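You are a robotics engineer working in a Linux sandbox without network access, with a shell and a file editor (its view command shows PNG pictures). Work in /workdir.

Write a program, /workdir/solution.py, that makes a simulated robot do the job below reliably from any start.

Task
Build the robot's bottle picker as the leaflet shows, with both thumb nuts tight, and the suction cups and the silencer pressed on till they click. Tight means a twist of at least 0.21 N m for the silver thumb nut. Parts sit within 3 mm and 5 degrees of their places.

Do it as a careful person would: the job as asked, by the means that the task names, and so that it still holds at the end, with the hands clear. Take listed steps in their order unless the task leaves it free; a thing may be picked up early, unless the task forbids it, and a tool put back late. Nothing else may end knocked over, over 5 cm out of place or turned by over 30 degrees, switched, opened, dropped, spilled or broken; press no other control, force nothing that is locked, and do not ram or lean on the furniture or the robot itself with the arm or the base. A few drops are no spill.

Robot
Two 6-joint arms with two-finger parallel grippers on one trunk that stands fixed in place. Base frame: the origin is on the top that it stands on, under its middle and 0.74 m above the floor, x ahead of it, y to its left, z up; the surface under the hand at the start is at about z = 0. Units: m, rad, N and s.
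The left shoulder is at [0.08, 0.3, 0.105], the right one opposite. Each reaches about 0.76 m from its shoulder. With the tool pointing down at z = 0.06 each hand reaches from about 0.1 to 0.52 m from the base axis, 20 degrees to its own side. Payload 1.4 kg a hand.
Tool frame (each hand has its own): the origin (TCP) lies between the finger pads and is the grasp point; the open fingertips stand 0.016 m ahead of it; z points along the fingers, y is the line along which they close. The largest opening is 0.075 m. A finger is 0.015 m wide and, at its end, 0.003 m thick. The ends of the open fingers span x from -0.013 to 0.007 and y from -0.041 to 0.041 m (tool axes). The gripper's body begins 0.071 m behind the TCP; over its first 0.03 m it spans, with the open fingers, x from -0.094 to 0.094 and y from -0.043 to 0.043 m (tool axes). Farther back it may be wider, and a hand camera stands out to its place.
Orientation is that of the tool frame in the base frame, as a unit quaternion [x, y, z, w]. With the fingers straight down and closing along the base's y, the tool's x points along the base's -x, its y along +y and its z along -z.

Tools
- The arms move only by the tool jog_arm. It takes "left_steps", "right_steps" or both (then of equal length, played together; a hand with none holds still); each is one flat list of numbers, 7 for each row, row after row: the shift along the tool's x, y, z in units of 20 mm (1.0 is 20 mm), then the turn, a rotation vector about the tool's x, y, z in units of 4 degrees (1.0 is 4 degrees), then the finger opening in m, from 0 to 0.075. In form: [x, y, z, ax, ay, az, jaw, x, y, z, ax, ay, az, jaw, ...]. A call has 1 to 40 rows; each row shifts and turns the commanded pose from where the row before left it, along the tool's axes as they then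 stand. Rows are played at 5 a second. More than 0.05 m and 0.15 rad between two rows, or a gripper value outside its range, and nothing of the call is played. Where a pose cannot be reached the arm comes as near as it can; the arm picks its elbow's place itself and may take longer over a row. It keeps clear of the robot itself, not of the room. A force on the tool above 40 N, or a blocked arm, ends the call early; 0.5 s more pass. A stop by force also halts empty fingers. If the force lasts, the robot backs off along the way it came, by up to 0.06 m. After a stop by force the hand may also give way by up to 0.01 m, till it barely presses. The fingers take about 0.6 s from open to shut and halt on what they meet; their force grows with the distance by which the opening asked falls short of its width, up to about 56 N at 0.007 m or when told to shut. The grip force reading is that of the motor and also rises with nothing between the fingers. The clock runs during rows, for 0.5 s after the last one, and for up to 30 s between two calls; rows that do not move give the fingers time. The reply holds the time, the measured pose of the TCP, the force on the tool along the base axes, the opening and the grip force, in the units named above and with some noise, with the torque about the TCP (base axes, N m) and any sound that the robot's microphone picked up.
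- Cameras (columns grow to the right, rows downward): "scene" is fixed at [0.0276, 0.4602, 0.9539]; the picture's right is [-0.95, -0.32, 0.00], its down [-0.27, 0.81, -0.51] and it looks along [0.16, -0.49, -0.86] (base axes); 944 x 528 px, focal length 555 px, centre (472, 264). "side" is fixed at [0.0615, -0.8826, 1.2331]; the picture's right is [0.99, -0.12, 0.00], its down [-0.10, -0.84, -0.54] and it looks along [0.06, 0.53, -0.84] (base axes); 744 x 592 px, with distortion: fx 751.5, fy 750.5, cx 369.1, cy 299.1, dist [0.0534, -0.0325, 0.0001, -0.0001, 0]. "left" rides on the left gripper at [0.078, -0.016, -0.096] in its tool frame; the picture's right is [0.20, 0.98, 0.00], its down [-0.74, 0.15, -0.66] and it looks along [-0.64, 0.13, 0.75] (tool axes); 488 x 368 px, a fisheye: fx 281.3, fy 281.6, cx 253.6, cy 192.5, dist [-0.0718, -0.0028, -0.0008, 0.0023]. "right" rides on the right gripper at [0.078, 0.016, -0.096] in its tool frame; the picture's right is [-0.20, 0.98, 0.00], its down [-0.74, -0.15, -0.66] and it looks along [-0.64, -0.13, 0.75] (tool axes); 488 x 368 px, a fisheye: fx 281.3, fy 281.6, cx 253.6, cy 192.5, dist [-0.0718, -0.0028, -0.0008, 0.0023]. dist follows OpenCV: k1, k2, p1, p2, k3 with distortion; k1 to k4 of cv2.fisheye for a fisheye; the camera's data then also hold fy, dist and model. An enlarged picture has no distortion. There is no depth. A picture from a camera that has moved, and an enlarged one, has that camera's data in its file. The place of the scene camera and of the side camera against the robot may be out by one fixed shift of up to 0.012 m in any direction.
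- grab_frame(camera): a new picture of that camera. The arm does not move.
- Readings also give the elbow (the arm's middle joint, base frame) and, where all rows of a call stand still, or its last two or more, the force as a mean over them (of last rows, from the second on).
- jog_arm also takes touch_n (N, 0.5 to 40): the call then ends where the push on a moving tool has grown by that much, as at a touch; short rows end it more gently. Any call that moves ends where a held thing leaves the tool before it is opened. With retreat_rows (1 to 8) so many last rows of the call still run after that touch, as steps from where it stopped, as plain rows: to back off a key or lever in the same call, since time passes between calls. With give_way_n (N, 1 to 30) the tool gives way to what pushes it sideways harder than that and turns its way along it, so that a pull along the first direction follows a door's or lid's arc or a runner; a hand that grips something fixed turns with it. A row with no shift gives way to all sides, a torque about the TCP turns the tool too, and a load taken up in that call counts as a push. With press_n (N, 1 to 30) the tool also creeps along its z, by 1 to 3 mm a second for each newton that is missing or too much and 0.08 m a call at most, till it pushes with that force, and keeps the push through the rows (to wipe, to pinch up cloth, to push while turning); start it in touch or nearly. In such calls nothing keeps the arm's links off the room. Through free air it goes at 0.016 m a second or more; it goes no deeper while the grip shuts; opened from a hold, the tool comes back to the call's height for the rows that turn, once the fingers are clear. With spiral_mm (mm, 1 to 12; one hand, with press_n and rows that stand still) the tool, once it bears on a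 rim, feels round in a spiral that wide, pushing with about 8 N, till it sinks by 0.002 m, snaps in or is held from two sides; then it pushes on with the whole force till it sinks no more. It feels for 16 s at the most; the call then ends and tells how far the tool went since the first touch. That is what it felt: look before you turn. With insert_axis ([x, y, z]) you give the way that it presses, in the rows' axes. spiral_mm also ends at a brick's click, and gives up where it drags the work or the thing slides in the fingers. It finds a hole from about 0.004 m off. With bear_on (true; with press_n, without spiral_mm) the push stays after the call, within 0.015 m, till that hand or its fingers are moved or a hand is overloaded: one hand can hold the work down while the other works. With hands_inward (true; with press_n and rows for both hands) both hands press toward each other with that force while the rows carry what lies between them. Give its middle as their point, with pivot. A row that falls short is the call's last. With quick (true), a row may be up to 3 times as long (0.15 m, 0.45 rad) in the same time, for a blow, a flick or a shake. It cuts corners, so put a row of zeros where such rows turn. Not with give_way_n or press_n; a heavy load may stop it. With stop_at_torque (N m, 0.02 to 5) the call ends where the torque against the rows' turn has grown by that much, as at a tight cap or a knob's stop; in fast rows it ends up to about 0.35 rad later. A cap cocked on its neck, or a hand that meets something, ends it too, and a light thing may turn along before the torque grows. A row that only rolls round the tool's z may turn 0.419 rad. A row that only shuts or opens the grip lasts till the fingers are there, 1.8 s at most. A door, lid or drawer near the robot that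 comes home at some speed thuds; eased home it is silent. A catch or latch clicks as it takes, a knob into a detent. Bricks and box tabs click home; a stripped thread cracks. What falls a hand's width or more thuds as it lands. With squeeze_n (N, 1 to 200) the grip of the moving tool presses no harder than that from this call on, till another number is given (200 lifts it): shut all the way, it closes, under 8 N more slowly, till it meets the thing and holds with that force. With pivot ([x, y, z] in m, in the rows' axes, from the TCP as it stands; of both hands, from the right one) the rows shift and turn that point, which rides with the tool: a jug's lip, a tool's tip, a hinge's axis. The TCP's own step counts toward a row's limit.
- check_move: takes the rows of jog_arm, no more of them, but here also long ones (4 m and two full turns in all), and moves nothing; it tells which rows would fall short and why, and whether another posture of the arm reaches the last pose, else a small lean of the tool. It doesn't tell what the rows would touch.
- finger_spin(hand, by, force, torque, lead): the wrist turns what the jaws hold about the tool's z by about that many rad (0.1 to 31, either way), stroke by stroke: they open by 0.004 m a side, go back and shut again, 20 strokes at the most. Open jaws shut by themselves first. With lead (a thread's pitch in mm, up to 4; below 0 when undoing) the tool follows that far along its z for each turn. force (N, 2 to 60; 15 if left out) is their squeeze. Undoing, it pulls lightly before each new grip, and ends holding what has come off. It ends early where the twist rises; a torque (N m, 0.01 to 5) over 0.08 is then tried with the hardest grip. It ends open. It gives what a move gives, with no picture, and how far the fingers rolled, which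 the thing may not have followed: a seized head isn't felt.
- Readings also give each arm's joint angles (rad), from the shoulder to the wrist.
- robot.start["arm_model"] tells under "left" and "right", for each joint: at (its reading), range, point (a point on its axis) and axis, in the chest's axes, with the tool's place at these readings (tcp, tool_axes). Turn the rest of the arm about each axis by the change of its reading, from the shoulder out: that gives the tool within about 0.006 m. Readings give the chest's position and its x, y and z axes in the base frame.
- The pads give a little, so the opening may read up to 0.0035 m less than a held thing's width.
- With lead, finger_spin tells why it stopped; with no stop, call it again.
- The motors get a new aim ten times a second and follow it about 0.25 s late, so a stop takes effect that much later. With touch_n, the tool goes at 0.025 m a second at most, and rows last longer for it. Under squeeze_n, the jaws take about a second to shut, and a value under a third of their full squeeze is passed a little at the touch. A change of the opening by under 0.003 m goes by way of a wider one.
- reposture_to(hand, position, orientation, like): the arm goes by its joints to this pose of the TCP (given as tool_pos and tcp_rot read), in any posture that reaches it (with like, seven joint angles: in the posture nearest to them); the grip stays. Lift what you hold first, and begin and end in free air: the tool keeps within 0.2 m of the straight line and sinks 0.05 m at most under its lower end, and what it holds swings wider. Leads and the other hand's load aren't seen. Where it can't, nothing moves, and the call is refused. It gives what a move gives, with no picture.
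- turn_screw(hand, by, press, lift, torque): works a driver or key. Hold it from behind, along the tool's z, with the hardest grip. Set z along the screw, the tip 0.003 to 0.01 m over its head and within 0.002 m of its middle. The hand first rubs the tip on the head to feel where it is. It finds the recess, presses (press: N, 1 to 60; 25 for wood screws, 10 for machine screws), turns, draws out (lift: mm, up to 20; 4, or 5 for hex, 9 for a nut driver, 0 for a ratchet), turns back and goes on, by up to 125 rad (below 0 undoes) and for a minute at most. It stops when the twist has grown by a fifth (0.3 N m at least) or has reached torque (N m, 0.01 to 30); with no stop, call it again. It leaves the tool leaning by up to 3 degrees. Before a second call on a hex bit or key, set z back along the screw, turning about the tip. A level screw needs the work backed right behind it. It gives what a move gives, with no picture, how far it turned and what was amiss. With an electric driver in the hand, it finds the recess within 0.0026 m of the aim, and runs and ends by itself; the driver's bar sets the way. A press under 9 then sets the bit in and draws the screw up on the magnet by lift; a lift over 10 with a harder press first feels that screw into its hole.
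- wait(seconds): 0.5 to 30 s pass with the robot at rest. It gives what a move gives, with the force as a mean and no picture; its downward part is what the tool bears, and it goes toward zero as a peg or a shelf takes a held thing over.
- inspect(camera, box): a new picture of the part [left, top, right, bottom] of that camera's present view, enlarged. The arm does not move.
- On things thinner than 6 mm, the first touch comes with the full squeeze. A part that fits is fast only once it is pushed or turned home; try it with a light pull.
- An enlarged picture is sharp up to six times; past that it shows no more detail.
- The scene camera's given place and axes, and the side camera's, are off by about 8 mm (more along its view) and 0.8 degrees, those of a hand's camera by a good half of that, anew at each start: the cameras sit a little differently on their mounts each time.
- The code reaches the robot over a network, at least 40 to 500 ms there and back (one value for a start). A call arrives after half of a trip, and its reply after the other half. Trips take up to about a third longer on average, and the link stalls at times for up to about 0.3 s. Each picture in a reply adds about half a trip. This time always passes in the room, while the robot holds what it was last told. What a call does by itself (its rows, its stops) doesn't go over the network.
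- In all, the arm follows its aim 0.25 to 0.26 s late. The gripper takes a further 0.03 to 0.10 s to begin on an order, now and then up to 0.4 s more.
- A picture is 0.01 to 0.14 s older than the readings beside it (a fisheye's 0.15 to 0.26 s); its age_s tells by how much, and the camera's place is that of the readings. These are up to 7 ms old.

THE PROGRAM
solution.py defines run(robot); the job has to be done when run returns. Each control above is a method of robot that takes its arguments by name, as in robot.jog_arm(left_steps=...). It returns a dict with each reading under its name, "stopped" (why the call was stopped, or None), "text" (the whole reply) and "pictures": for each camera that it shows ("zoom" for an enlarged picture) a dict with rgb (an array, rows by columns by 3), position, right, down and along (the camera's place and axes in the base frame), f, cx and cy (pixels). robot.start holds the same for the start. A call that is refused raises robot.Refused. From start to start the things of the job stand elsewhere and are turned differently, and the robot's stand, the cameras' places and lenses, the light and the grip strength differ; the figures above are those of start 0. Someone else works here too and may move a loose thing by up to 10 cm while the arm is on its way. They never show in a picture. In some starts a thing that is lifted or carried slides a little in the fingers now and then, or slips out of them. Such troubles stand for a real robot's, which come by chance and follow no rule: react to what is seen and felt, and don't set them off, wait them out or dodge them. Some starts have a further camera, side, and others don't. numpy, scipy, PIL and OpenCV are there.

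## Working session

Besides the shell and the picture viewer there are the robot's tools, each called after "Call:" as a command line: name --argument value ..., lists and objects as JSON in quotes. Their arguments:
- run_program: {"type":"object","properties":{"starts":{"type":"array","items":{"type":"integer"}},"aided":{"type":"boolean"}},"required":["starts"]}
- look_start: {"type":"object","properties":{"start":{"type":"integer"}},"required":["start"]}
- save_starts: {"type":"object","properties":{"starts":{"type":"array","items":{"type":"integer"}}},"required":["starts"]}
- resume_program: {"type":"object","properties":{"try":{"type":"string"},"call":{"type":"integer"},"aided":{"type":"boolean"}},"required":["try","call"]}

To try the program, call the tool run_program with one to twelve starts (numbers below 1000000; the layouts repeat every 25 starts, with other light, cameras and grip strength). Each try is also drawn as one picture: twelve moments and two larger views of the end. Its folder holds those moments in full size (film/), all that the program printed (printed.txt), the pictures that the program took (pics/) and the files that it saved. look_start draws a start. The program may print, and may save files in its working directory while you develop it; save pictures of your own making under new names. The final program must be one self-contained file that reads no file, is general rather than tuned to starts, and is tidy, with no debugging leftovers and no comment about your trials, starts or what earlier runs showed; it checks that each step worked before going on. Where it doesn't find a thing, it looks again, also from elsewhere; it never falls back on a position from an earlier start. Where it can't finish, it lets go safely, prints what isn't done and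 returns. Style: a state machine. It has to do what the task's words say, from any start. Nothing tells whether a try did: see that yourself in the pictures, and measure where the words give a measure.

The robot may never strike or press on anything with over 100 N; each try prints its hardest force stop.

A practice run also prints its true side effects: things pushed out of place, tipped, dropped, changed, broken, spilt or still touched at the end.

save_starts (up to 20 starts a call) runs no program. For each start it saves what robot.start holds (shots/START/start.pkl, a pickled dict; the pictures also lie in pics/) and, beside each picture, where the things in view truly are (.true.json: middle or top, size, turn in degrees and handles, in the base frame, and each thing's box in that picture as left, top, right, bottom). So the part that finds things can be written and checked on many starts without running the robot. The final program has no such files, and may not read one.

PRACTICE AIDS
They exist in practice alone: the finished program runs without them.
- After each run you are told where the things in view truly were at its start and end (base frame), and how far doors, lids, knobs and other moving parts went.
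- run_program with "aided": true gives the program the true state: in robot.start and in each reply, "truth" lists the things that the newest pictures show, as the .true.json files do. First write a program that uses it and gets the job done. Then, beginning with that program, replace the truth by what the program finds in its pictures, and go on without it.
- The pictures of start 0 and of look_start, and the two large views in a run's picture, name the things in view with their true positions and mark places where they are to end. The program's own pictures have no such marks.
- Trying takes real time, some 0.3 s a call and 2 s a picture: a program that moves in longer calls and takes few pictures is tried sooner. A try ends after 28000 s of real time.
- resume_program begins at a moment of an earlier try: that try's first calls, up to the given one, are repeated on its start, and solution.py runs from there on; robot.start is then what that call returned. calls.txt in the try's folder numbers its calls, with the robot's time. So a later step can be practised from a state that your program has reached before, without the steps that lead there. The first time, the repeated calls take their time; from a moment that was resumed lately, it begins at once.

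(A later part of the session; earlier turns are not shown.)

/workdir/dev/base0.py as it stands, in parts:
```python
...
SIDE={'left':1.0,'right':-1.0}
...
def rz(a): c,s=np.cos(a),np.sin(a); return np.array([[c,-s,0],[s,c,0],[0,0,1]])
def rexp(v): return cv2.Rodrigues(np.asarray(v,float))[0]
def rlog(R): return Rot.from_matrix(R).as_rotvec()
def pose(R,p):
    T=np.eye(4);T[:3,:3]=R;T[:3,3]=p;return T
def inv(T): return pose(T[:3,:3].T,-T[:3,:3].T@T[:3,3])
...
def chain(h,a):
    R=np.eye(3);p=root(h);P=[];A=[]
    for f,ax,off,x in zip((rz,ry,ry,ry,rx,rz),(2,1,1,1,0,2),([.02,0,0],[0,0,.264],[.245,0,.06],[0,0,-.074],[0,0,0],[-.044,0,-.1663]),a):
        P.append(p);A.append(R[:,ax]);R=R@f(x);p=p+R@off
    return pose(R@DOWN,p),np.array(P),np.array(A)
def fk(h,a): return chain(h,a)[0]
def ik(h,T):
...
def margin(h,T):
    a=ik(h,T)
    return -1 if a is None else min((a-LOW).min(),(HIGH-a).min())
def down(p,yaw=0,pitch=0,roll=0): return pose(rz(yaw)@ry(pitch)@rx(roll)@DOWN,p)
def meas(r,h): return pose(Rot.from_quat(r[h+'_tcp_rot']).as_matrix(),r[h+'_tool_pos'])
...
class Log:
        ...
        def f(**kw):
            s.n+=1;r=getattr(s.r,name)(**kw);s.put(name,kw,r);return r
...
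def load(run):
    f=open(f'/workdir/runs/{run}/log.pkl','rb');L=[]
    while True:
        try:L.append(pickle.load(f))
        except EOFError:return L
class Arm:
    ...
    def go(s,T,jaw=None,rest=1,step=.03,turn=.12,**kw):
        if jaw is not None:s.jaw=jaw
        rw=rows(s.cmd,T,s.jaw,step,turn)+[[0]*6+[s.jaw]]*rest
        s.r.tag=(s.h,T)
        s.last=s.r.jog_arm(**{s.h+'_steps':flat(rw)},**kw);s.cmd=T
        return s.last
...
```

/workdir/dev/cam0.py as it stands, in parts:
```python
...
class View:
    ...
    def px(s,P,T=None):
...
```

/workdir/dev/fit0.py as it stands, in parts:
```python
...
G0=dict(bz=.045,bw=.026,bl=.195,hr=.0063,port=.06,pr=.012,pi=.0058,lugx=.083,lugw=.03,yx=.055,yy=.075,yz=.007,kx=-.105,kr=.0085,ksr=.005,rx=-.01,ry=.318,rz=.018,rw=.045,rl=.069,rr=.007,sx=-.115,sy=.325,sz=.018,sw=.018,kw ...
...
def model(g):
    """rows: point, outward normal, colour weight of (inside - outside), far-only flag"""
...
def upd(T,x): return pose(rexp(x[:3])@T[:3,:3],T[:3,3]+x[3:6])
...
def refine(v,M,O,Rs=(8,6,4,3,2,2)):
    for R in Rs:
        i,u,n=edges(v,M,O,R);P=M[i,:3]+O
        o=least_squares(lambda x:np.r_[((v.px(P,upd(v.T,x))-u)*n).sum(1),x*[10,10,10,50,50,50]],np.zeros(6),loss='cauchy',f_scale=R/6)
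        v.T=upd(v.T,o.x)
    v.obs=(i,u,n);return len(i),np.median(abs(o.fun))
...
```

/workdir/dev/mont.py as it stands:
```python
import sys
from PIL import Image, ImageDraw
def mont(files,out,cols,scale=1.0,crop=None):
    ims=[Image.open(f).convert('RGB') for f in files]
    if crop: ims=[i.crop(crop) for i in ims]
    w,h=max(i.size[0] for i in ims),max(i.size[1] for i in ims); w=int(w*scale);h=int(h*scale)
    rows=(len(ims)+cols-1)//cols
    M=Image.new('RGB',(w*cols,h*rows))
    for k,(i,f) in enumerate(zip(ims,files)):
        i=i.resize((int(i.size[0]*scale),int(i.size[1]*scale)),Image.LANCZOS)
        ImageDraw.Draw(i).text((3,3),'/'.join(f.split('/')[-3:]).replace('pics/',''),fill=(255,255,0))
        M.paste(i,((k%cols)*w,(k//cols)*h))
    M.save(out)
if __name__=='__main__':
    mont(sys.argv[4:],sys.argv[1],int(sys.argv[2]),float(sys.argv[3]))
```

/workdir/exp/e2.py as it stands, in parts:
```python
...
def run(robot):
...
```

View /workdir/pics/m1.png

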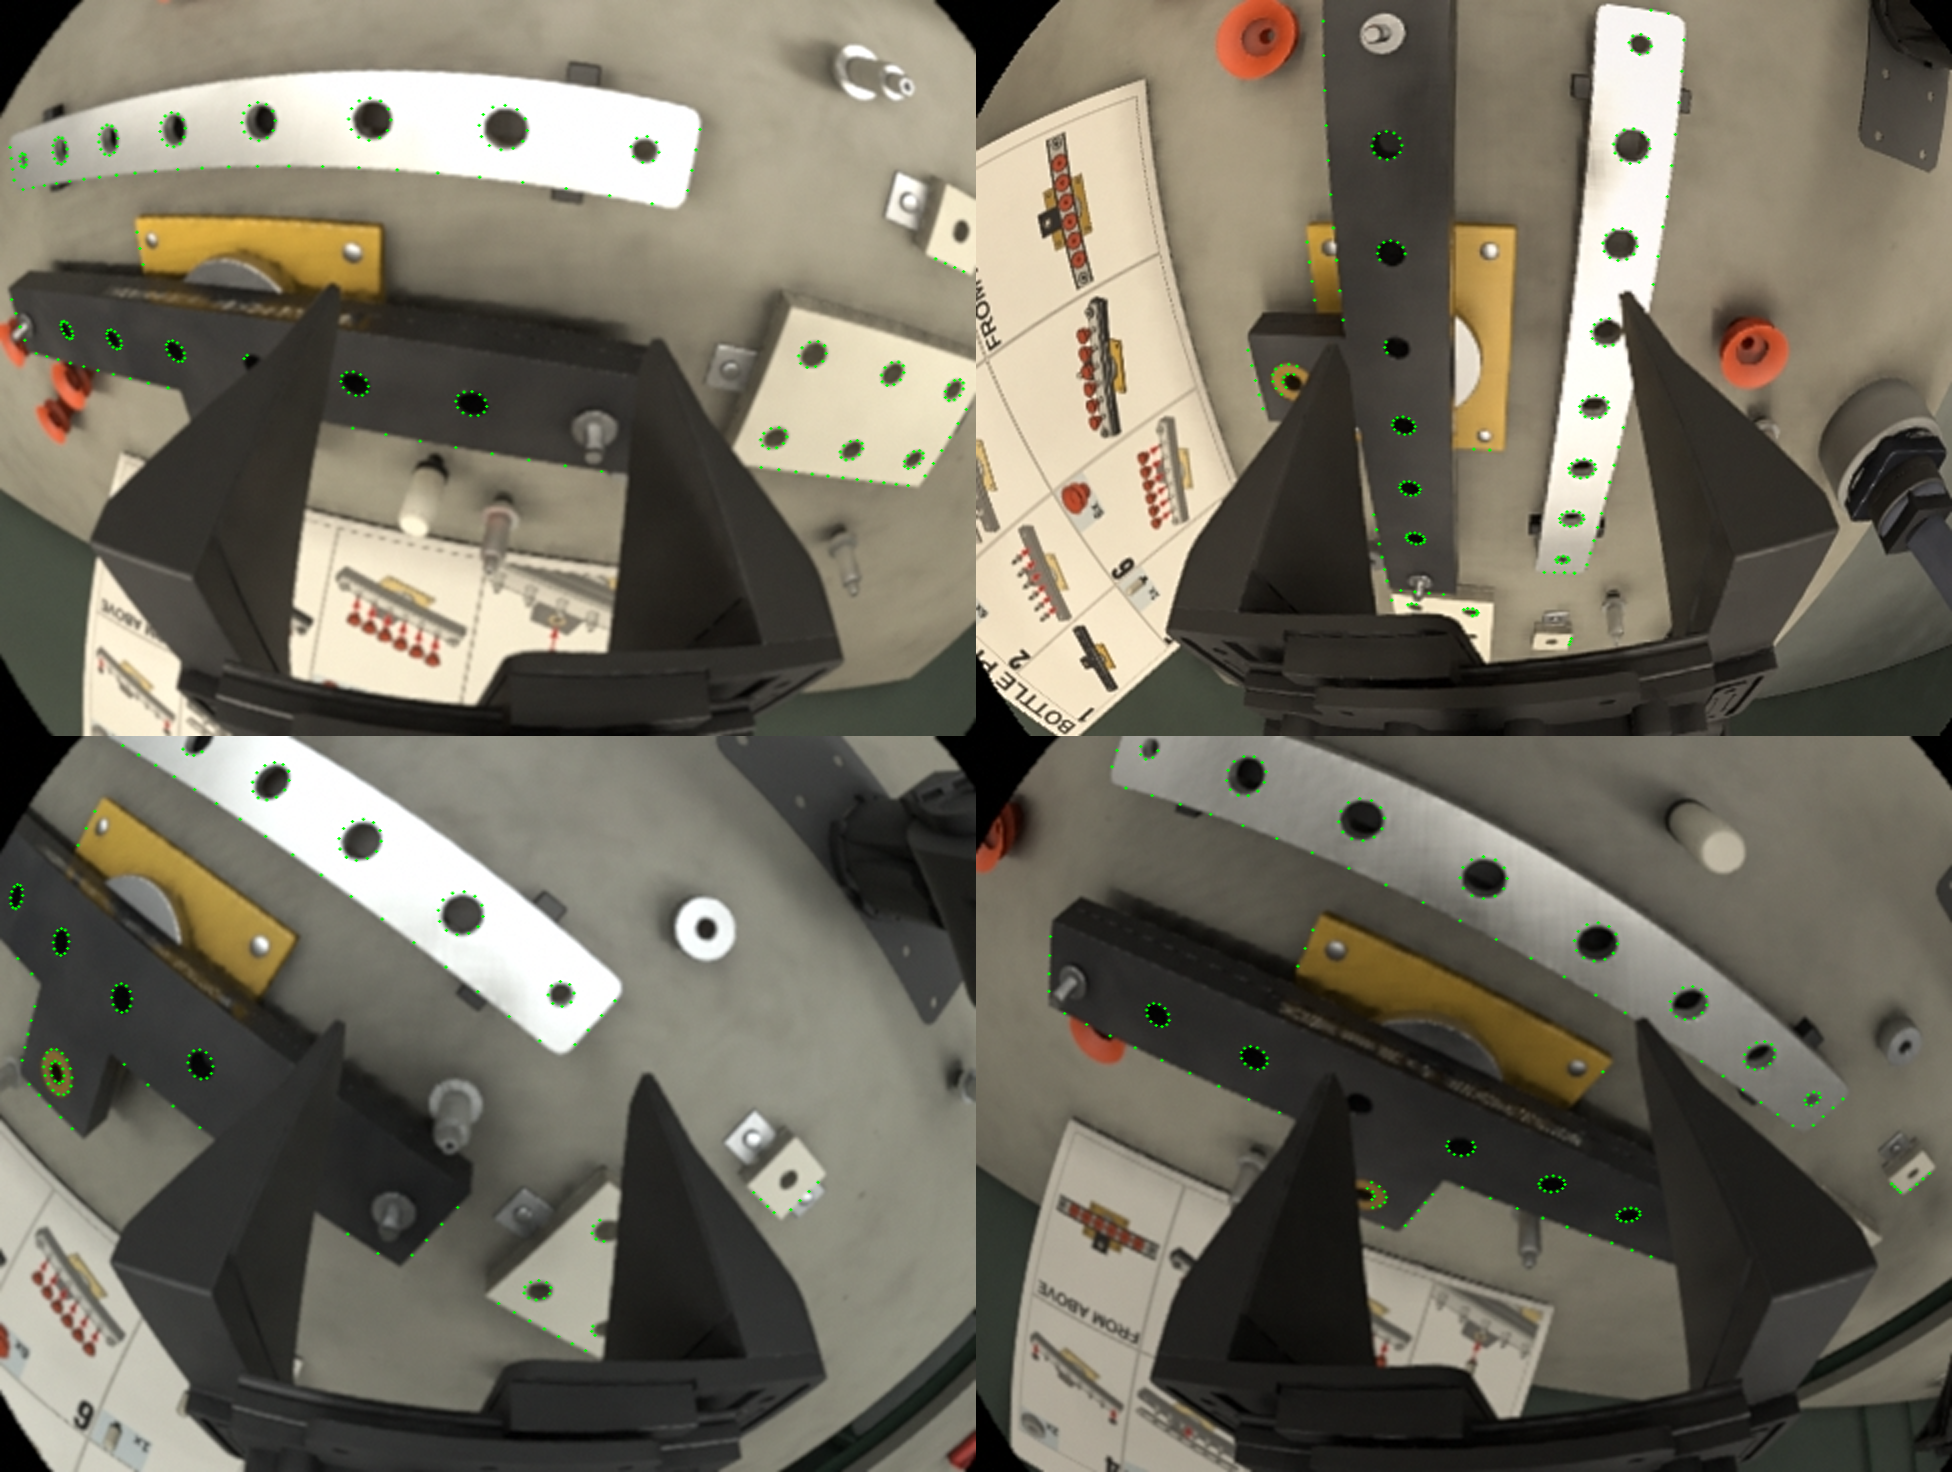

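```bash
cd /workdir/dev; cat > a2.py <<'EOF'
from fit0 import *
ALL=pickle.load(open('all.pkl','rb'));g=dict(G0);K=[k for k in g if k not in('kw','kl')]
for it in range(3):
    M=model(g);dM=[(model({**g,k:g[k]+1e-5})-M)[:,:3] for k in K];H=np.eye(len(K))*1e4;b=np.zeros(len(K))
    for v in ALL:
        v.im=v.rgb.astype(np.float32);v.q=refine(v,M,v.O,(3,2));del v.im
        if v.q[0]<90:continue
        i,u,n=v.obs;P=M[i,:3]+v.O;f=lambda P,T=None:((v.px(P,T)-u)*n).sum(1);r=f(P);w=1/np.sqrt(1+(r/.3)**2)
        A=np.array([(f(P,upd(v.T,e*1e-5))-r)/1e-5 for e in np.eye(6)]).T*w[:,None];B=np.array([(f(P+d[i])-r)/1e-5 for d in dM]).T*w[:,None]
        Q=np.linalg.qr(A)[0];B-=Q@(Q.T@B);H+=B.T@B;b+=B.T@(r*w)
    for k,d in zip(K,np.linalg.solve(H,-b)):g[k]+=d*1.3
    print(np.median([v.q[1] for v in ALL]))
print({k:round(float(x)*1e3,2) for k,x in g.items()})
pickle.dump((ALL,g),open('all2.pkl','wb'))
EOF
time python3 a2.py
cat > a3.py <<'EOF'
from fit0 import *
ALL,g=pickle.load(open('all2.pkl','rb'));M=model(g)
def grav(h,a):
    T,P,A=chain(h,a);C=[(P[1]+P[2])/2,P[2],(P[2]+P[3])/2,P[3],P[4],P[4]*.55+T[:3,3]*.45-T[:3,0]*.02];m=[.5,.7,.5,.4,.4,.8];first=[1,1,2,2,3,5]
    return np.array([sum(np.cross(c-P[j],[0,0,-9.8*mm])@A[j] for c,mm,f in zip(C,m,first) if f>=j) for j in range(6)])
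for run in('005_start0','005_start6','005_start11'):
  for h in SIDE:
    W=[v for v in ALL if v.run==run and v.cam==h and v.q[0]>90]
    X=np.mean([inv(meas(v.read,h))@v.T0 for v in W],0);X[:3,:3]=Rot.from_matrix(X[:3,:3]).as_matrix()
    if run[-1]=='0':print(X)
    for v in W:
        v.Tm=v.T0@inv(X);v.a=ik(h,v.Tm);v.g=grav(h,v.a);v.lag=np.tanh((ik(h,v.tag[1])-v.a)/.002)
    for name,mask in(('off',[1]*12+[0]*18),('off+grav',[1]*18+[0]*12),('off+gain',[1]*12+[0]*6+[1]*6+[0]*6),('+grav+gain',[1]*24+[0]*6),('grav+lag',[1]*18+[0]*6+[1]*6)):
        mask=np.array(mask)
        def err(x):
            x=x*mask;o=[]
            for v in W:
                T=fk(h,v.a+x[:6]+x[12:18]*v.g*.1+x[18:24]*v.a+x[24:]*v.lag);Tt=v.T@inv(upd(X,x[6:12]))
                o.append(np.r_[(Tt[:3,3]-T[:3,3])*1e3,np.degrees(rlog(Tt[:3,:3]@T[:3,:3].T))])
            return np.array(o)
        sig=np.r_[[.05]*6,[.008]*3,[.005]*3,[.05]*18]
        o=least_squares(lambda x:np.r_[(err(x)/[.3,.3,.3,.1,.1,.1]).ravel(),x/sig],np.zeros(30),loss='soft_l1')
        e=err(o.x);x=o.x
        print(run[4:],h,name,len(W),(np.median(abs(e),0)*1.48).round(2),'off',np.degrees(x[:6]).round(1),'mnt',np.degrees(x[6:9]).round(1),(x[9:12]*1e3).round(1),*[(x[k:k+6]*1e3).round(0) for k in(12,18,24) if mask[k]])
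EOF
time python3 a3.py
```

```text
0.20746278117184053
0.13859185538205646
0.12344663164970421
{'bz': 45.16, 'bw': 25.75, 'bl': 194.26, 'hr': 6.01, 'port': 60.2, 'pr': 12.07, 'pi': 5.28, 'lugx': 81.5, 'lugw': 29.54, 'yx': 54.7, 'yy': 74.51, 'yz': 7.49, 'kx': -104.68, 'kr': 7.7, 'ksr': 4.47, 'rx': -9.83, 'ry': 319.69, 'rz': 17.71, 'rw': 45.04, 'rl': 70.36, 'rr': 6.25, 'sx': -114.79, 'sy': 329.74, 'sz': 15.04, 'sw': 17.95, 'kw': 20.0, 'kl': 193.0, 'rp': 50.02}
[[ 0.2034 -0.7386 -0.6428  0.078 ]
 [ 0.9791  0.1539  0.133  -0.0163]
 [ 0.0007 -0.6564  0.7544 -0.0958]
 [ 0.      0.      0.      1.    ]]
start0 left off 24 [0.46 0.66 1.24 0.09 0.16 0.14] off [-0.1  0.1  0.1  0.1 -0.1 -0.2] mnt [ 0.2  0.2 -0. ] [-3.9  3.4  4.7]
start0 left off+grav 24 [0.38 0.78 0.78 0.1  0.13 0.14] off [-0.1 -0.7  0.7  0.1 -0.1 -0.2] mnt [ 0.3  0.2 -0. ] [-4.2  3.5  5.7] [  0.  17. -23. 135.  57.  -0.]
start0 left off+gain 24 [0.59 0.58 0.78 0.1  0.12 0.12] off [-0.4 -0.1  0.3 -0.3 -0.1 -0.2] mnt [ 0.2  0.2 -0. ] [-4.3  3.5  4.5] [ -5.   4.  -9. -13.  -6.   0.]
start0 left +grav+gain 24 [0.58 0.51 0.79 0.1  0.12 0.12] off [-0.4  0.3 -0.2 -0.2 -0.1 -0.2] mnt [ 0.3  0.2 -0. ] [-4.3  3.5  4.7] [  0. -20.  18.  93.   0.  -0.] [-6. 20. -7. -3. -7.  0.]
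start0 left grav+lag 24 [0.44 0.73 0.75 0.1  0.1  0.16] off [-0.1 -0.9  0.5  0.1 -0.1 -0.2] mnt [ 0.3  0.2 -0. ] [-4.4  3.6  5.7] [  0.  18. -15. 130.  49.  -0.] [-1. -1. -1. -1. -1.  0.]
[[-0.2022 -0.7392 -0.6424  0.0783]
 [ 0.9793 -0.1529 -0.1323  0.0152]
 [-0.0004 -0.6559  0.7548 -0.0962]
 [ 0.      0.      0.      1.    ]]
start0 right off 24 [1.32 0.77 0.6  0.28 0.18 0.16] off [ 1.3  0.4 -0.6 -0.1 -2.   1.4] mnt [ 0.4 -0.3 -0. ] [ 4.3  3.  -4.8]
start0 right off+grav 24 [1.24 0.66 0.36 0.23 0.16 0.16] off [ 1.3  0.3 -3.1  0.  -2.   1.4] mnt [ 0.4 -0.3 -0.1] [ 4.   3.1 -4.3] [ -0.   4.  90.  23. -19.  -0.]
start0 right off+gain 24 [1.02 0.66 0.45 0.28 0.13 0.22] off [ 1.9  0.4  0.2 -0.9 -2.   1.4] mnt [ 0.4 -0.3 -0.1] [ 4.2  2.8 -8.3] [-13.  -1.  -4.  -3.  -0.  -1.]
start0 right +grav+gain 24 [0.99 0.66 0.38 0.28 0.12 0.23] off [ 1.9 -1.  -0.7 -0.9 -2.   1.4] mnt [ 0.4 -0.3 -0.1] [ 4.   2.7 -8.7] [ 0. 51. 37. -5. -0.  0.] [-13. -37.  -3.   3.   0.  -1.]
start0 right grav+lag 24 [1.52 0.9  0.57 0.2  0.17 0.13] off [ 1.3  0.3 -3.7  0.1 -2.   1.4] mnt [ 0.4 -0.3 -0.1] [ 4.   3.3 -3.9] [ -0.   2. 114.  28. -76.  -0.] [-1.  1.  1.  1. -1. -1.]
start6 left off 23 [3.   6.84 6.87 0.31 0.52 0.12] off [ 4.1  6.  -6.7  8.4 -0.5 -2.2] mnt [-0.1  1.   0. ] [0.7 3.5 4.2]
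start6 left off+grav 23 [1.87 7.78 1.59 1.38 0.75 0.12] off [  4.4   9.2 -12.6   8.2  -0.6  -2.5] mnt [-0.1  0.9  0. ] [1.1 2.  3.5] [   0.  -92.  225.   33. -270.    0.]
start6 left off+gain 23 [0.92 6.59 1.83 1.5  0.59 0.14] off [ 4.3  6.8 -6.1  7.1 -0.7 -2.6] mnt [-0.1  1.   0. ] [1.3 1.5 1.7] [ -3. -85. -14. -38.  28.  -0.]
start6 left +grav+gain 23 [1.13 7.58 1.77 1.38 0.85 0.11] off [  4.1  15.5 -17.1   7.8  -0.7  -2.5] mnt [-0.1  0.8  0. ] [0.8 2.3 2.3] [   0. -326.  413.  -86.   -1.    0.] [ -5. 168.  -8. -12.  23.   0.]
start6 left grav+lag 23 [1.7  6.37 1.69 1.3  0.8  0.11] off [  4.4   9.4 -11.5   8.6  -0.7  -2.6] mnt [-0.2  0.9  0. ] [0.8 1.7 5. ] [   0.  -95.  173.   78. -426.    0.] [-3. -1.  2. -1. -2. -1.]
start6 right off 22 [0.57 0.81 1.2  0.2  0.17 0.11] off [ 0.2 -0.6  1.9 -1.6  0.1 -2.8] mnt [-0.   0.1  0.1] [-0.9 -0.9 -3.8]
start6 right off+grav 22 [0.54 0.56 0.89 0.08 0.11 0.12] off [ 0.2 -1.5  0.6 -1.1  0.1 -2.8] mnt [-0.   0.1  0.1] [-1.2 -0.7 -1.5] [ -0.  21.  35. 110. 165.  -0.]
start6 right off+gain 22 [0.52 0.61 1.01 0.09 0.12 0.09] off [ 0.2 -0.8  1.6 -1.4  0.1 -2.9] mnt [-0.   0.1  0.1] [-1.3 -0.8 -2.3] [ -1.   6. -11. -13. -13.  -0.]
start6 right +grav+gain 22 [0.48 0.47 0.82 0.12 0.12 0.1 ] off [ 0.2 -2.3  0.8 -1.3  0.1 -2.8] mnt [-0.1  0.1  0.1] [-1.3 -0.7 -2.1] [-0. 52. 31. 92.  1. -0.] [ -1. -28.  -6.   3. -14.  -0.]
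start6 right grav+lag 22 [0.51 0.68 0.98 0.08 0.11 0.11] off [ 0.2 -1.4  0.6 -1.2  0.1 -2.8] mnt [-0.   0.1  0.1] [-1.2 -0.7 -1.8] [  0.  18.  37.  97. 157.  -0.] [ 0.  1. -0. -0. -0. -0.]
start11 left off 24 [0.51 0.82 0.52 0.16 0.14 0.15] off [ 1.   0.3 -0.4  1.7 -1.1 -0.3] mnt [-0.2 -0.3  0. ] [ 3.6 -1.4  0.3]
start11 left off+grav 24 [0.58 0.7  0.56 0.12 0.12 0.16] off [ 1.  -0.1 -1.2  1.9 -1.1 -0.3] mnt [-0.1 -0.3  0. ] [ 3.5 -1.4  1.9] [ -0.   7.  21. 121. 107.  -0.]
start11 left off+gain 24 [0.48 0.72 0.72 0.12 0.14 0.15] off [ 0.8  0.2 -0.4  1.6 -1.1 -0.3] mnt [-0.2 -0.3  0. ] [ 3.4 -1.4  0.8] [ -3.  -2.  -9. -13.  -7.  -1.]
start11 left +grav+gain 24 [0.51 0.62 0.63 0.11 0.12 0.15] off [ 0.9  0.8 -2.4  1.7 -1.1 -0.3] mnt [-0.1 -0.3  0. ] [ 3.3 -1.4  1. ] [ -0. -23.  72.  99.   0.  -0.] [-2. 16. -7.  2. -8. -1.]
start11 left grav+lag 24 [0.48 0.57 0.55 0.09 0.04 0.18] off [ 1.  -0.1 -1.1  2.  -1.1 -0.3] mnt [-0.2 -0.3  0. ] [ 3.4 -1.5  2.2] [ -0.   7.  14. 125.  35.  -0.] [ 0.  0.  0. -0. -2. -0.]
start11 right off 22 [0.69 1.13 0.6  0.13 0.14 0.15] off [-0.2  1.1 -1.   1.1 -0.2  3.9] mnt [ 0.5 -0.1 -0. ] [-7.8 -1.5  9.1]
start11 right off+grav 22 [0.71 0.84 0.22 0.14 0.15 0.14] off [-0.2  1.5 -4.5  1.8 -0.2  3.9] mnt [ 0.4 -0.1 -0. ] [-7.4 -1.3 12. ] [  0.  -9. 100.  74.  39.  -0.]
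start11 right off+gain 22 [0.62 0.48 0.29 0.11 0.18 0.22] off [ 0.5  1.5 -1.5  1.2 -0.2  3.9] mnt [ 0.4 -0.1 -0. ] [-6.9 -1.4  9.8] [-15. -12.  -5. -18.  -8.  -1.]
start11 right +grav+gain 22 [0.23 0.4  0.23 0.11 0.15 0.23] off [ 0.5  2.5 -4.8  1.4 -0.2  3.9] mnt [ 0.4 -0.1 -0. ] [-6.9 -1.4 10. ] [  0. -42. 125.  51.   1.   0.] [-16.  23.  -1.   0.  -9.  -1.]
start11 right grav+lag 22 [0.66 0.99 0.24 0.11 0.16 0.07] off [-0.2  1.3 -4.5  1.6 -0.2  3.9] mnt [ 0.4 -0.1 -0. ] [-7.8 -1.5 10.9] [  0.  -4. 116.  47.  29.   0.] [-3. -1. -0. -1. -1. -1.]
real	0m4.577s
user	0m4.569s
sys	0m0.187s

real	0m34.914s
user	0m35.016s
sys	0m0.080s
```

```bash
cd /workdir/dev; cat > a4.py <<'EOF'
from fit0 import *
exec(open('a3.py').read().split('for run in')[0])
for run,h,mnt in(('005_start6','left',[-.1,.9,0,1,2,3]),('005_start0','right',[.4,-.3,-.1,4,3,-6])):
    W=[v for v in ALL if v.run==run and v.cam==h and v.q[0]>90]
    X=np.mean([inv(meas(v.read,h))@v.T0 for v in W],0);X[:3,:3]=Rot.from_matrix(X[:3,:3]).as_matrix()
    Xt=upd(X,np.r_[np.radians(mnt[:3]),np.array(mnt[3:])/1e3])
    for v in W:
        a=ik(h,v.T0@inv(X));b=ik(h,v.T@inv(Xt))
        if b is None: continue
        print(v.q[0],round(v.q[1],2),a.round(2),np.degrees(b-a).round(2),grav(h,a)[1:].round(2),((ik(h,v.tag[1])-a)*1e3).round(0)[[0,3,4,5]])
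EOF
python3 a4.py
```

```text
199 0.13 [-0.55 -0.28  0.5  -0.38 -0.05 -0.13] [ 5.18  6.7  -4.58  6.15 -1.23 -3.34] [2.61 4.82 0.25 0.03 0.  ] [  2.  -0.  -9. -11.]
184 0.17 [-0.84 -0.15  0.25 -0.18  0.15  1.14] [ 6.54  4.72 -3.61  6.21 -0.7  -4.64] [ 3.45  4.64  0.11 -0.09  0.  ] [ 8.  4. -1. -4.]
96 0.13 [-0.75  0.33 -0.07 -0.39 -0.15 -0.09] [ -1.03  14.4  -20.22  13.55  -0.94   2.83] [7.34 4.76 0.18 0.09 0.  ] [  2.   9. -10.  -4.]
200 0.12 [-0.3  -0.07  0.36 -0.32 -0.14  0.51] [ 3.03  7.31 -6.71  7.46 -0.54 -1.27] [4.07 4.62 0.06 0.08 0.  ] [ 5.  5. -4.  1.]
196 0.13 [-0.74  0.06  0.16 -0.31  0.15 -0.35] [ 4.8   5.87 -5.89  7.58 -1.16 -2.91] [ 5.18  4.7   0.13 -0.09 -0.  ] [-3.  5.  4. -2.]
203 0.12 [-0.81  0.29 -0.06 -0.43  0.16  0.99] [ 4.53  5.07 -6.    8.69 -0.89 -2.71] [ 7.13  4.85  0.28 -0.09  0.  ] [-1. -0.  0. 10.]
132 0.15 [-0.6  -0.1   0.4  -0.46 -0.24 -0.39] [ 4.77  6.7  -5.76  8.02 -0.94 -2.99] [4.   4.8  0.23 0.14 0.  ] [ 1. 11. -6. -6.]
159 0.16 [-0.64  0.49 -0.28 -0.17 -0.09 -0.95] [  3.65   7.87 -11.42  11.46  -0.38  -1.42] [ 8.22  4.52 -0.05  0.06  0.  ] [ -1. 102.   4.  -3.]
147 0.19 [-0.65 -0.14  0.43 -0.54 -0.11 -1.12] [ 4.65  6.04 -4.95  7.54 -1.57 -2.93] [ 3.82  4.93  0.36  0.06 -0.  ] [  1. -11. -13.  -8.]
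116 0.15 [-1.07 -0.03  0.16 -0.27  0.07 -0.48] [  1.04  13.11 -13.32   8.07  -1.1    0.72] [ 4.53  4.75  0.21 -0.04 -0.  ] [ 3.  6. -1.  2.]
215 0.11 [-0.83  0.46 -0.35 -0.18  0.05  0.49] [ 4.2   6.31 -8.71 10.27 -0.48 -2.58] [ 8.16  4.64  0.1  -0.03 -0.  ] [ 2. -2. -7.  9.]
200 0.09 [-0.52  0.35 -0.12 -0.17 -0.23  0.86] [ 3.66  7.32 -9.48 10.66 -0.01 -1.76] [ 7.16  4.49 -0.09  0.13  0.  ] [ 0. -3. -9.  6.]
177 0.1 [-0.21 -0.08  0.41 -0.27 -0.18  0.66] [ 2.63  7.41 -6.72  7.3  -0.37 -0.63] [ 3.83  4.49 -0.07  0.11  0.  ] [  6.  -6.   2. -12.]
193 0.09 [-0.4   0.07  0.25 -0.23 -0.21  0.83] [ 3.64  7.13 -7.48  8.63  0.01 -1.71] [ 4.96  4.43 -0.12  0.12  0.  ] [  1.   8. -11.  -0.]
111 0.12 [-1.02  0.2  -0.05 -0.25  0.09  0.47] [  0.81  14.17 -17.99  11.79  -0.74   0.95] [ 6.26  4.7   0.15 -0.05 -0.  ] [  4.   3.   3. -10.]
92 0.16 [-0.96  0.21  0.18 -0.24  0.28 -0.69] [ 5.03  5.24 -5.54  7.43 -0.17 -3.31] [ 5.96  4.32 -0.2  -0.16 -0.  ] [-3. -3.  2. -2.]
94 0.1 [-0.96  0.38 -0.04 -0.13  0.17 -0.39] [ 4.94  5.67 -6.91  8.76  0.2  -2.87] [ 7.15  4.25 -0.3  -0.09 -0.  ] [-2. 19. -1.  4.]
176 0.14 [-0.87  0.04  0.2  -0.4  -0.08 -0.67] [ 5.33  5.48 -5.22  8.51 -1.18 -3.5 ] [ 5.15  4.8   0.23  0.05 -0.  ] [  3.   3. -12.  -3.]
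187 0.18 [-0.54  0.26 -0.13 -0.17 -0.25 -0.7 ] [ 3.49  7.6  -9.55 10.43 -0.54 -1.58] [6.65 4.59 0.04 0.15 0.  ] [ -0.   3. -10.  10.]
133 0.17 [-0.62 -0.03  0.22 -0.11 -0.05 -1.05] [ 4.57  6.43 -5.84  7.08 -0.41 -2.44] [ 4.2   4.45 -0.11  0.03  0.  ] [-3. 41. -3. -3.]
116 0.1 [-1.19  0.39 -0.1  -0.15  0.25 -0.42] [  2.19  15.85 -22.89  14.92  -0.86  -0.33] [ 7.36  4.36 -0.21 -0.14 -0.  ] [ 5.  4.  5. -2.]
170 0.11 [-0.99  0.4  -0.2  -0.13  0.12  0.02] [ 4.83  5.31 -6.69  8.75  0.18 -2.87] [ 7.56  4.47 -0.1  -0.07 -0.  ] [ 5. 53. -8.  2.]
108 0.11 [-1.15  0.28  0.03 -0.37  0.2  -0.93] [  1.92  14.76 -19.58  13.28  -1.2    0.03] [ 6.82  4.64  0.08 -0.12 -0.  ] [ 2. -6. -2. -8.]
214 0.12 [ 0.92  0.44 -0.24 -0.22 -0.14 -0.91] [ 1.18  0.46 -0.36 -0.38 -1.93  1.57] [7.94 4.61 0.04 0.08 0.  ] [ 1.  4. -8. -5.]
287 0.09 [ 0.6   0.23 -0.06 -0.14  0.18 -0.07] [ 1.49  0.05  0.06 -0.66 -2.07  1.27] [ 6.29  4.53 -0.03 -0.1  -0.  ] [-0.  2.  5.  6.]
165 0.1 [ 1.06  0.31 -0.03 -0.11 -0.14  0.43] [ 1.1   1.09 -1.1  -0.1  -2.05  1.36] [ 6.73  4.32 -0.25  0.08  0.  ] [ 0. -6. -7.  5.]
244 0.1 [ 0.83  0.07  0.11 -0.4  -0.05 -0.32] [ 1.54  0.39 -0.15 -0.36 -2.32  1.38] [ 5.45  4.87  0.31  0.03 -0.  ] [ 0. -1.  1. -6.]
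226 0.09 [ 0.87  0.14  0.01 -0.33  0.1  -0.2 ] [ 1.22  0.33 -0.15 -0.45 -2.36  1.41] [ 5.9   4.82  0.27 -0.06 -0.  ] [3. 5. 2. 5.]
166 0.1 [ 0.4  -0.12  0.33 -0.3   0.01 -0.72] [ 1.96 -0.25  0.17 -0.37 -1.94  0.76] [ 3.79  4.7   0.12 -0.   -0.  ] [-2.  0. -4. -5.]
125 0.1 [ 0.26  0.29  0.03 -0.2   0.14 -0.33] [ 1.46 -0.47  0.39 -0.72 -1.8   1.2 ] [ 6.66  4.38 -0.18 -0.08 -0.  ] [-2.  1.  7.  7.]
186 0.08 [ 0.84  0.34 -0.17 -0.16 -0.13  0.49] [ 1.2   0.73 -0.77  0.04 -2.1   1.31] [ 7.18  4.54 -0.02  0.07  0.  ] [-1. -3. -4.  3.]
197 0.12 [ 0.76  0.08  0.05 -0.12 -0.06  0.99] [ 1.67  0.82 -0.74 -0.07 -2.29  1.15] [ 5.14  4.53 -0.01  0.03  0.  ] [-0.  6.  5.  6.]
139 0.11 [ 0.72  0.08  0.25 -0.48  0.19  0.61] [ 1.59  0.59 -0.49 -0.17 -2.5   1.44] [ 5.39  4.78  0.23 -0.11 -0.  ] [ 3. -5.  2. -6.]
161 0.12 [ 0.54  0.27 -0.04 -0.07 -0.06  1.08] [ 1.52  0.53 -0.55 -0.31 -1.92  1.23] [ 6.48  4.34 -0.24  0.03 -0.  ] [ 1.  1. -7.  1.]
201 0.11 [ 0.89  0.37 -0.21 -0.2  -0.2  -0.43] [ 1.17  0.47 -0.41 -0.17 -2.01  1.42] [7.44 4.62 0.06 0.11 0.  ] [-2.  3. -2. -6.]
192 0.13 [ 0.8   0.21  0.1  -0.34 -0.1  -0.82] [ 1.55  0.35 -0.21 -0.35 -2.15  1.27] [6.28 4.61 0.05 0.06 0.  ] [  3.  -5.   2. -14.]
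166 0.15 [ 0.67  0.53 -0.36 -0.14  0.01 -0.57] [ 1.24  0.48 -0.59 -0.18 -1.97  1.33] [ 8.51  4.52 -0.05 -0.    0.  ] [2. 9. 6. 2.]
172 0.09 [ 0.4   0.04  0.17 -0.2   0.23  0.72] [ 1.7   0.04  0.03 -0.54 -2.18  1.15] [ 4.87  4.57 -0.   -0.14 -0.  ] [ 1.  6.  6. -0.]
104 0.13 [ 0.37  0.31 -0.01 -0.2  -0.01 -0.55] [ 1.56 -0.14  0.08 -0.49 -1.62  1.14] [ 6.81  4.42 -0.14  0.01  0.  ] [ 1.  1. -4. -8.]
231 0.09 [ 0.5   0.01  0.15 -0.2   0.12 -0.19] [ 1.52 -0.11  0.19 -0.61 -2.03  1.1 ] [ 4.72  4.62  0.06 -0.07 -0.  ] [ 3.  4.  5. -1.]
159 0.09 [ 0.76  0.09  0.1  -0.09 -0.01  0.45] [ 1.27  0.57 -0.51 -0.44 -1.92  1.19] [ 5.12  4.42 -0.15  0.   -0.  ] [ 2.  5. -3.  5.]
263 0.11 [ 1.03  0.68 -0.72 -0.14 -0.08 -0.69] [ 0.91  1.   -1.19  0.18 -2.01  1.75] [ 9.61  4.65  0.26  0.05 -0.  ] [  4.  12. -14. -11.]
100 0.11 [ 0.44  0.15  0.09 -0.25 -0.2  -1.2 ] [ 1.92 -0.14  0.16 -0.19 -2.05  0.56] [5.76 4.58 0.01 0.12 0.  ] [  2.   6.  -4. -13.]
251 0.12 [ 0.99  0.45 -0.43 -0.19  0.04 -1.12] [ 1.36  0.48 -0.31 -0.52 -2.41  1.44] [ 8.14  4.71  0.25 -0.02 -0.  ] [ 4. -2.  5. -1.]
148 0.15 [ 0.34  0.42 -0.23 -0.12  0.3  -0.7 ] [ 1.31 -0.46  0.67 -1.11 -1.74  1.3 ] [ 7.66  4.48 -0.09 -0.17 -0.  ] [ 3. -4.  8. -2.]
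252 0.1 [ 0.91  0.24 -0.02 -0.24 -0.08 -0.3 ] [ 1.31  0.63 -0.47 -0.19 -2.01  1.37] [6.47 4.61 0.04 0.05 0.  ] [  6.  -6. -12.  -0.]
297 0.09 [ 1.03  0.11 -0.02 -0.26 -0.11 -0.87] [ 1.34  0.61 -0.31 -0.41 -2.17  1.37] [ 5.61  4.77  0.25  0.07 -0.  ] [  8.  -1. -13. -13.]
```

```bash
cd /workdir/dev; cat > a5.py <<'EOF'
from fit0 import *
exec(open('a3.py').read().split('for run in')[0])
B=dict(off=[.1]*6,mr=[.008]*3,mt=[.005]*3,bt=[.03]*3,br=[.03]*2,grav=[.05]*6,gain=[.05]*6,lag=[.01]*6,sg=[.01]*6)
for run in('005_start0','005_start6','005_start11'):
  for h in SIDE:
    W=[v for v in ALL if v.run==run and v.cam==h and v.q[0]>120]
    X=np.mean([inv(meas(v.read,h))@v.T0 for v in W],0);X[:3,:3]=Rot.from_matrix(X[:3,:3]).as_matrix()
    for v in W:
        v.Tm=v.T0@inv(X);v.a=ik(h,v.Tm);v.g=grav(h,v.a);v.lag=np.tanh((ik(h,v.tag[1])-v.a)/.002)
    for extra in(['bt'],['bt','grav'],['bt','lag'],['bt','grav','lag','br']):
        names=['off','mr','mt']+extra;sig=np.concatenate([B[n] for n in names]);cut=np.cumsum([len(B[n]) for n in names])[:-1]
        def un(x): return {**{k:np.zeros(len(b)) for k,b in B.items()},**dict(zip(names,np.split(x,cut)))}
        def err(x):
            p=un(x);o=[];Xi=inv(upd(X,np.r_[p['mr'],p['mt']]));Bs=pose(rexp([*p['br'],0]),p['bt'])
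            for v in W:
                T=Bs@fk(h,v.a+p['off']+p['grav']*v.g*.1+p['gain']*v.a+p['lag']*v.lag+p['sg']*np.tanh(v.g/.03));Tt=v.T@Xi
                o.append(np.r_[(Tt[:3,3]-T[:3,3])*1e3,np.degrees(cv2.Rodrigues(Tt[:3,:3]@T[:3,:3].T)[0].ravel())])
            return np.array(o)
        o=least_squares(lambda x:np.r_[(err(x)/[.3,.3,.3,.1,.1,.1]).ravel(),x/sig],0*sig,loss='soft_l1',x_scale=sig)
        e=err(o.x);p=un(o.x)
        print(run[9:],h[0],len(W),e.std(0).round(2),*[f'{k}{(p[k]*1e3).round(1 if k in ("lag",) else 0)}' for k in (names if len(extra)==1 else extra[1:])])
EOF
time python3 a5.py
```

```text
0 l 24 [0.61 0.58 0.62 0.13 0.12 0.15] off[  9.  13. -34.  24.  -2. -13.] mr[ 4.  4. -1.] mt[-4.  3.  4.] bt[-5.  0. -5.]
0 l 24 [0.51 0.49 0.57 0.09 0.14 0.14] grav[ -0.  10.   6. 109.   7.  -0.]
0 l 24 [0.59 0.66 0.6  0.11 0.11 0.13] lag[-1.3  0.4 -0.   0.1 -1.   0.2]
0 l 24 [0.5  0.32 0.25 0.06 0.12 0.12] grav[ 0.  8. 37. 92. 21. -0.] lag[-0.8 -1.3 -1.2 -0.7 -0.9  0.1] br[  5. -13.]
0 r 22 [0.45 0.52 0.64 0.17 0.12 0.13] off[  8.  -2. -11.   8. -36.  41.] mr[ 6. -5. -1.] mt[ 5.  3. -8.] bt[-1.  6. -7.]
0 r 22 [0.36 0.47 0.51 0.13 0.1  0.12] grav[ 0. 10. 47. 97. -1. -0.]
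0 r 22 [0.45 0.56 0.61 0.15 0.12 0.11] lag[-0.6 -0.2 -0.8 -1.7  0.1 -1.4]
0 r 22 [0.39 0.4  0.21 0.08 0.08 0.11] grav[  0.   5.  -1. 112.   9.  -0.] lag[-0.5 -0.1 -0.1 -0.1 -0.8 -0.5] br[-3. -9.]
6 l 16 [0.93 0.69 0.41 0.15 0.26 0.12] off[ 17.   7. -28. 164. -18.  15.] mr[-4. 11. -1.] mt[-0.  3. -4.] bt[ 31.  -0. -16.]
6 l 16 [0.56 0.61 0.39 0.12 0.16 0.12] grav[  0.   7.  72. 176. 102.   0.]
6 l 16 [0.83 0.67 0.39 0.14 0.25 0.09] lag[-1.4 -0.9 -0.1 -1.3 -0.4 -1.1]
6 l 16 [0.49 0.47 0.25 0.11 0.16 0.07] grav[  0.   5.  16. 176.  92.   0.] lag[-1.9 -0.3 -0.2 -0.7 -0.1 -1.3] br[ 8. -5.]
6 r 18 [0.41 0.94 0.62 0.1  0.11 0.09] off[-12.  12. -32.  16.   1. -35.] mr[-2.  4.  0.] mt[-1.  0. -5.] bt[ -7.  -1. -10.]
6 r 18 [0.44 0.62 0.56 0.12 0.1  0.09] grav[-0. 25. 21. 29. 18. -0.]
6 r 18 [0.38 0.73 0.61 0.08 0.08 0.1 ] lag[ 1.4  2.   0.5 -0.7 -0.1  0.6]
6 r 18 [0.36 0.34 0.26 0.09 0.08 0.09] grav[  0.   5. -28.  14.  10.  -0.] lag[ 1.1  0.2  0.1 -0.2  0.1 -0.1] br[-13. -11.]
11 l 22 [0.55 0.57 0.59 0.14 0.14 0.14] off[ 10.   7. -19.  42. -20.   3.] mr[-4. -5.  0.] mt[ 3. -2. -2.] bt[ 3.  2. -5.]
11 l 22 [0.49 0.4  0.5  0.08 0.17 0.14] grav[  0.  14.  12. 104.  11.  -0.]
11 l 22 [0.53 0.59 0.55 0.13 0.13 0.14] lag[-0.1 -0.3 -1.1 -0.8 -1.6 -0.7]
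11 l 22 [0.54 0.45 0.23 0.05 0.13 0.13] grav[-0.  9. 25. 74. -2. -0.] lag[ 0.  -0.  -0.7 -0.6 -1.3 -0.3] br[ 6. -9.]
11 r 20 [0.4  0.5  0.37 0.11 0.16 0.11] off[ -3.   4. -23.  42.  -3.  68.] mr[ 8. -4. -0.] mt[-7. -1.  7.] bt[ 5.  4. -9.]
11 r 20 [0.29 0.46 0.28 0.09 0.11 0.11] grav[  0.   9.  46.  79. 112.  -0.]
11 r 20 [0.4  0.48 0.36 0.09 0.13 0.1 ] lag[-1.6  1.1  0.9 -0.8 -1.2 -0.3]
11 r 20 [0.29 0.41 0.16 0.06 0.1  0.09] grav[ 0.  9. 36. 69. -7.  0.] lag[-1.5 -0.6  0.  -0.4 -0.9 -0.1] br[-7.  5.]
real	0m12.514s
user	0m12.617s
sys	0m0.100s
```

```bash
cd /workdir; cat > exp/e3.py <<'EOF'
def run(robot):
    robot=Log(robot)
    arms={h:Arm(robot,h) for h in SIDE}
    X={h:inv(meas(robot.start,h))@View(robot.start['pictures'][h]).T for h in SIDE}
    def zoom(h,p,half):
        v=View(robot.start['pictures'][h])
        if h in SIDE: v.T=arms[h].T@X[h]
        u=v.px(p);robot.inspect(camera=h,box=[float(x) for x in(*(u-half),*(u+half))])
    def look(h,p,yaw,pitch,back,z,half=45):
        a=arms[h];T=down(np.array([p[0],p[1],z])-back*rz(yaw)[:,0],yaw,pitch);U=T.copy();U[2,3]=.13
        print(h,p,round(margin(h,T),2))
        if margin(h,T)<0:return
        a.go(U);a.go(T,rest=2);robot.grab_frame(camera=h);zoom(h,p,half);a.go(U)
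    look('left',[.43,.313,.027],0.1,-.7,.03,.05,55)
    look('left',[.43,.313,.027],0.1,0,0,.08,50)
    look('left',[.416,.051,.026],-1.1,-.7,.07,.06)
    look('left',[.335,.125,.05],-.9,-.7,.03,.06,40)
    look('left',[.335,.125,.05],-.9,0,.0,.09,40)
    look('left',[.395,-.05,.05],-.8,-.2,.0,.09,40)
    look('right',[.29,-.386,.008],-1.3,-.7,.04,.03,40)
    look('right',[.29,-.386,.008],-.4,0,.0,.05,40)
    look('right',[.243,-.549,.014],-1.3,-.7,.06,.03)
    look('right',[.243,-.549,.014],-1.,0,.0,.06)
    look('right',[.23,-.2,.02],.5,0,.0,.05,80)
    arms['left'].go(down([.3,.06,.14],0))
    arms['right'].go(down([.3,-.08,.14],np.pi/2,-.8),rest=2);robot.grab_frame(camera='right');zoom('right',[.3,.06,.19],130);zoom('right',[.31,.06,.17],70)
    zoom('scene',[.3,.06,.2],80);zoom('side',[.3,.06,.2],80)
    arms['left'].go(down([.3,.06,.14],-np.pi/2),rest=2);zoom('right',[.3,.06,.19],130)
EOF
(cat dev/base0.py; sed -n '2,/^def view/p' dev/cam0.py | head -n -1; cat exp/e3.py) > solution.py
```

```text
(no output)
```

Call:
run_program --starts '[0]' --aided true

```text
start 0: the program crashed; ended at 90 s after 59 calls; force stops 0; side effects: none; picture: runs/006_start0/film.png
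truly, at the start (base frame, m): cup stem middle [0.174, 0.203, 0.027], turned -23.0 degrees; cup stem middle [0.439, 0.091, 0.027], turned 93.0 degrees; cup stem middle [0.108, 0.146, 0.027], turned 88.0 degrees; cup stem middle [0.111, -0.007, 0.027], turned 45.0 degrees; cup stem middle [0.43, 0.313, 0.027], turned 26.0 degrees; cup stem middle [0.234, 0.357, 0.027], turned -108.0 degrees; keeper plate middle [0.23, -0.05, 0.016], turned -90.0 degrees; suction cup middle [0.456, -0.295, 0.014], turned -176.0 degrees; suction cup middle [0.243, -0.549, 0.014], turned 97.0 degrees; suction cup middle [0.35, -0.451, 0.014], turned -30.0 degrees; suction cup middle [0.144, -0.071, 0.014], turned 141.0 degrees; suction cup middle [0.402, -0.231, 0.014], turned -88.0 degrees; suction cup middle [0.376, -0.31, 0.014], turned 66.0 degrees; silver thumb nut middle [0.383, 0.153, 0.008], turned -97.0 degrees; silver thumb nut middle [0.29, -0.386, 0.008], turned -110.0 degrees; exhaust silencer middle [0.416, 0.051, 0.026], turned 44.0 degrees
truly, at the end (base frame, m): cup stem middle [0.174, 0.203, 0.027], turned -23.0 degrees; cup stem middle [0.439, 0.091, 0.027], turned 93.0 degrees; cup stem middle [0.108, 0.146, 0.027], turned 88.0 degrees; cup stem middle [0.111, -0.007, 0.027], turned 45.0 degrees; cup stem middle [0.43, 0.313, 0.027], turned 26.0 degrees; cup stem middle [0.234, 0.357, 0.027], turned -108.0 degrees; keeper plate middle [0.23, -0.05, 0.016], turned -90.0 degrees; suction cup middle [0.456, -0.295, 0.014], turned -176.0 degrees; suction cup middle [0.243, -0.549, 0.014], turned 97.0 degrees; suction cup middle [0.35, -0.451, 0.014], turned -30.0 degrees; suction cup middle [0.144, -0.071, 0.014], turned 141.0 degrees; suction cup middle [0.402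, -0.231, 0.014], turned -88.0 degrees; suction cup middle [0.376, -0.31, 0.014], turned 66.0 degrees; silver thumb nut middle [0.383, 0.153, 0.008], turned -97.0 degrees; silver thumb nut middle [0.29, -0.386, 0.008], turned -110.0 degrees; exhaust silencer middle [0.416, 0.051, 0.026], turned 44.0 degrees
left [0.43, 0.313, 0.027] 0.67
left [0.43, 0.313, 0.027] 0.23
left [0.416, 0.051, 0.026] 0.92
left [0.335, 0.125, 0.05] 0.6
left [0.335, 0.125, 0.05] 0.28
left [0.395, -0.05, 0.05] 0.04
right [0.29, -0.386, 0.008] 0.56
right [0.29, -0.386, 0.008] 0.51
right [0.243, -0.549, 0.014] 0.4
right [0.243, -0.549, 0.014] 0.42
right [0.23, -0.2, 0.02] 0.51
Traceback (most recent call last):
  File "solution.py", line 127, in run
    arms['right'].go(down([.3,-.08,.14],np.pi/2,-.8),rest=2);robot.grab_frame(camera='right');zoom('right',[.3,.06,.19],130);zoom('right',[.31,.06,.17],70)
                                                                                              ~~~~^^^^^^^^^^^^^^^^^^^^^^^^^^
  File "solution.py", line 109, in zoom
    u=v.px(p);robot.inspect(camera=h,box=[float(x) for x in(*(u-half),*(u+half))])
              ~~~~~~~~~~~~~^^^^^^^^^^^^^^^^^^^^^^^^^^^^^^^^^^^^^^^^^^^^^^^^^^^^^^^
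  File "solution.py", line 56, in f
    s.n+=1;r=getattr(s.r,name)(**kw);s.put(name,kw,r);return r
             ~~~~~~~~~~~~~~~~~^^^^^^
Refused: 379.9198346049402 is not a number from 0 to 368
```

```bash
cd /workdir; python3 dev/mont.py pics/m1.png 4 1.0 $(ls runs/006_start0/pics/*zoom.png | head -11);  python3 dev/mont.py pics/m2.png 3 0.8 $(ls runs/006_start0/pics/*zoom.png | tail -5)
```

```text
(no output)
```

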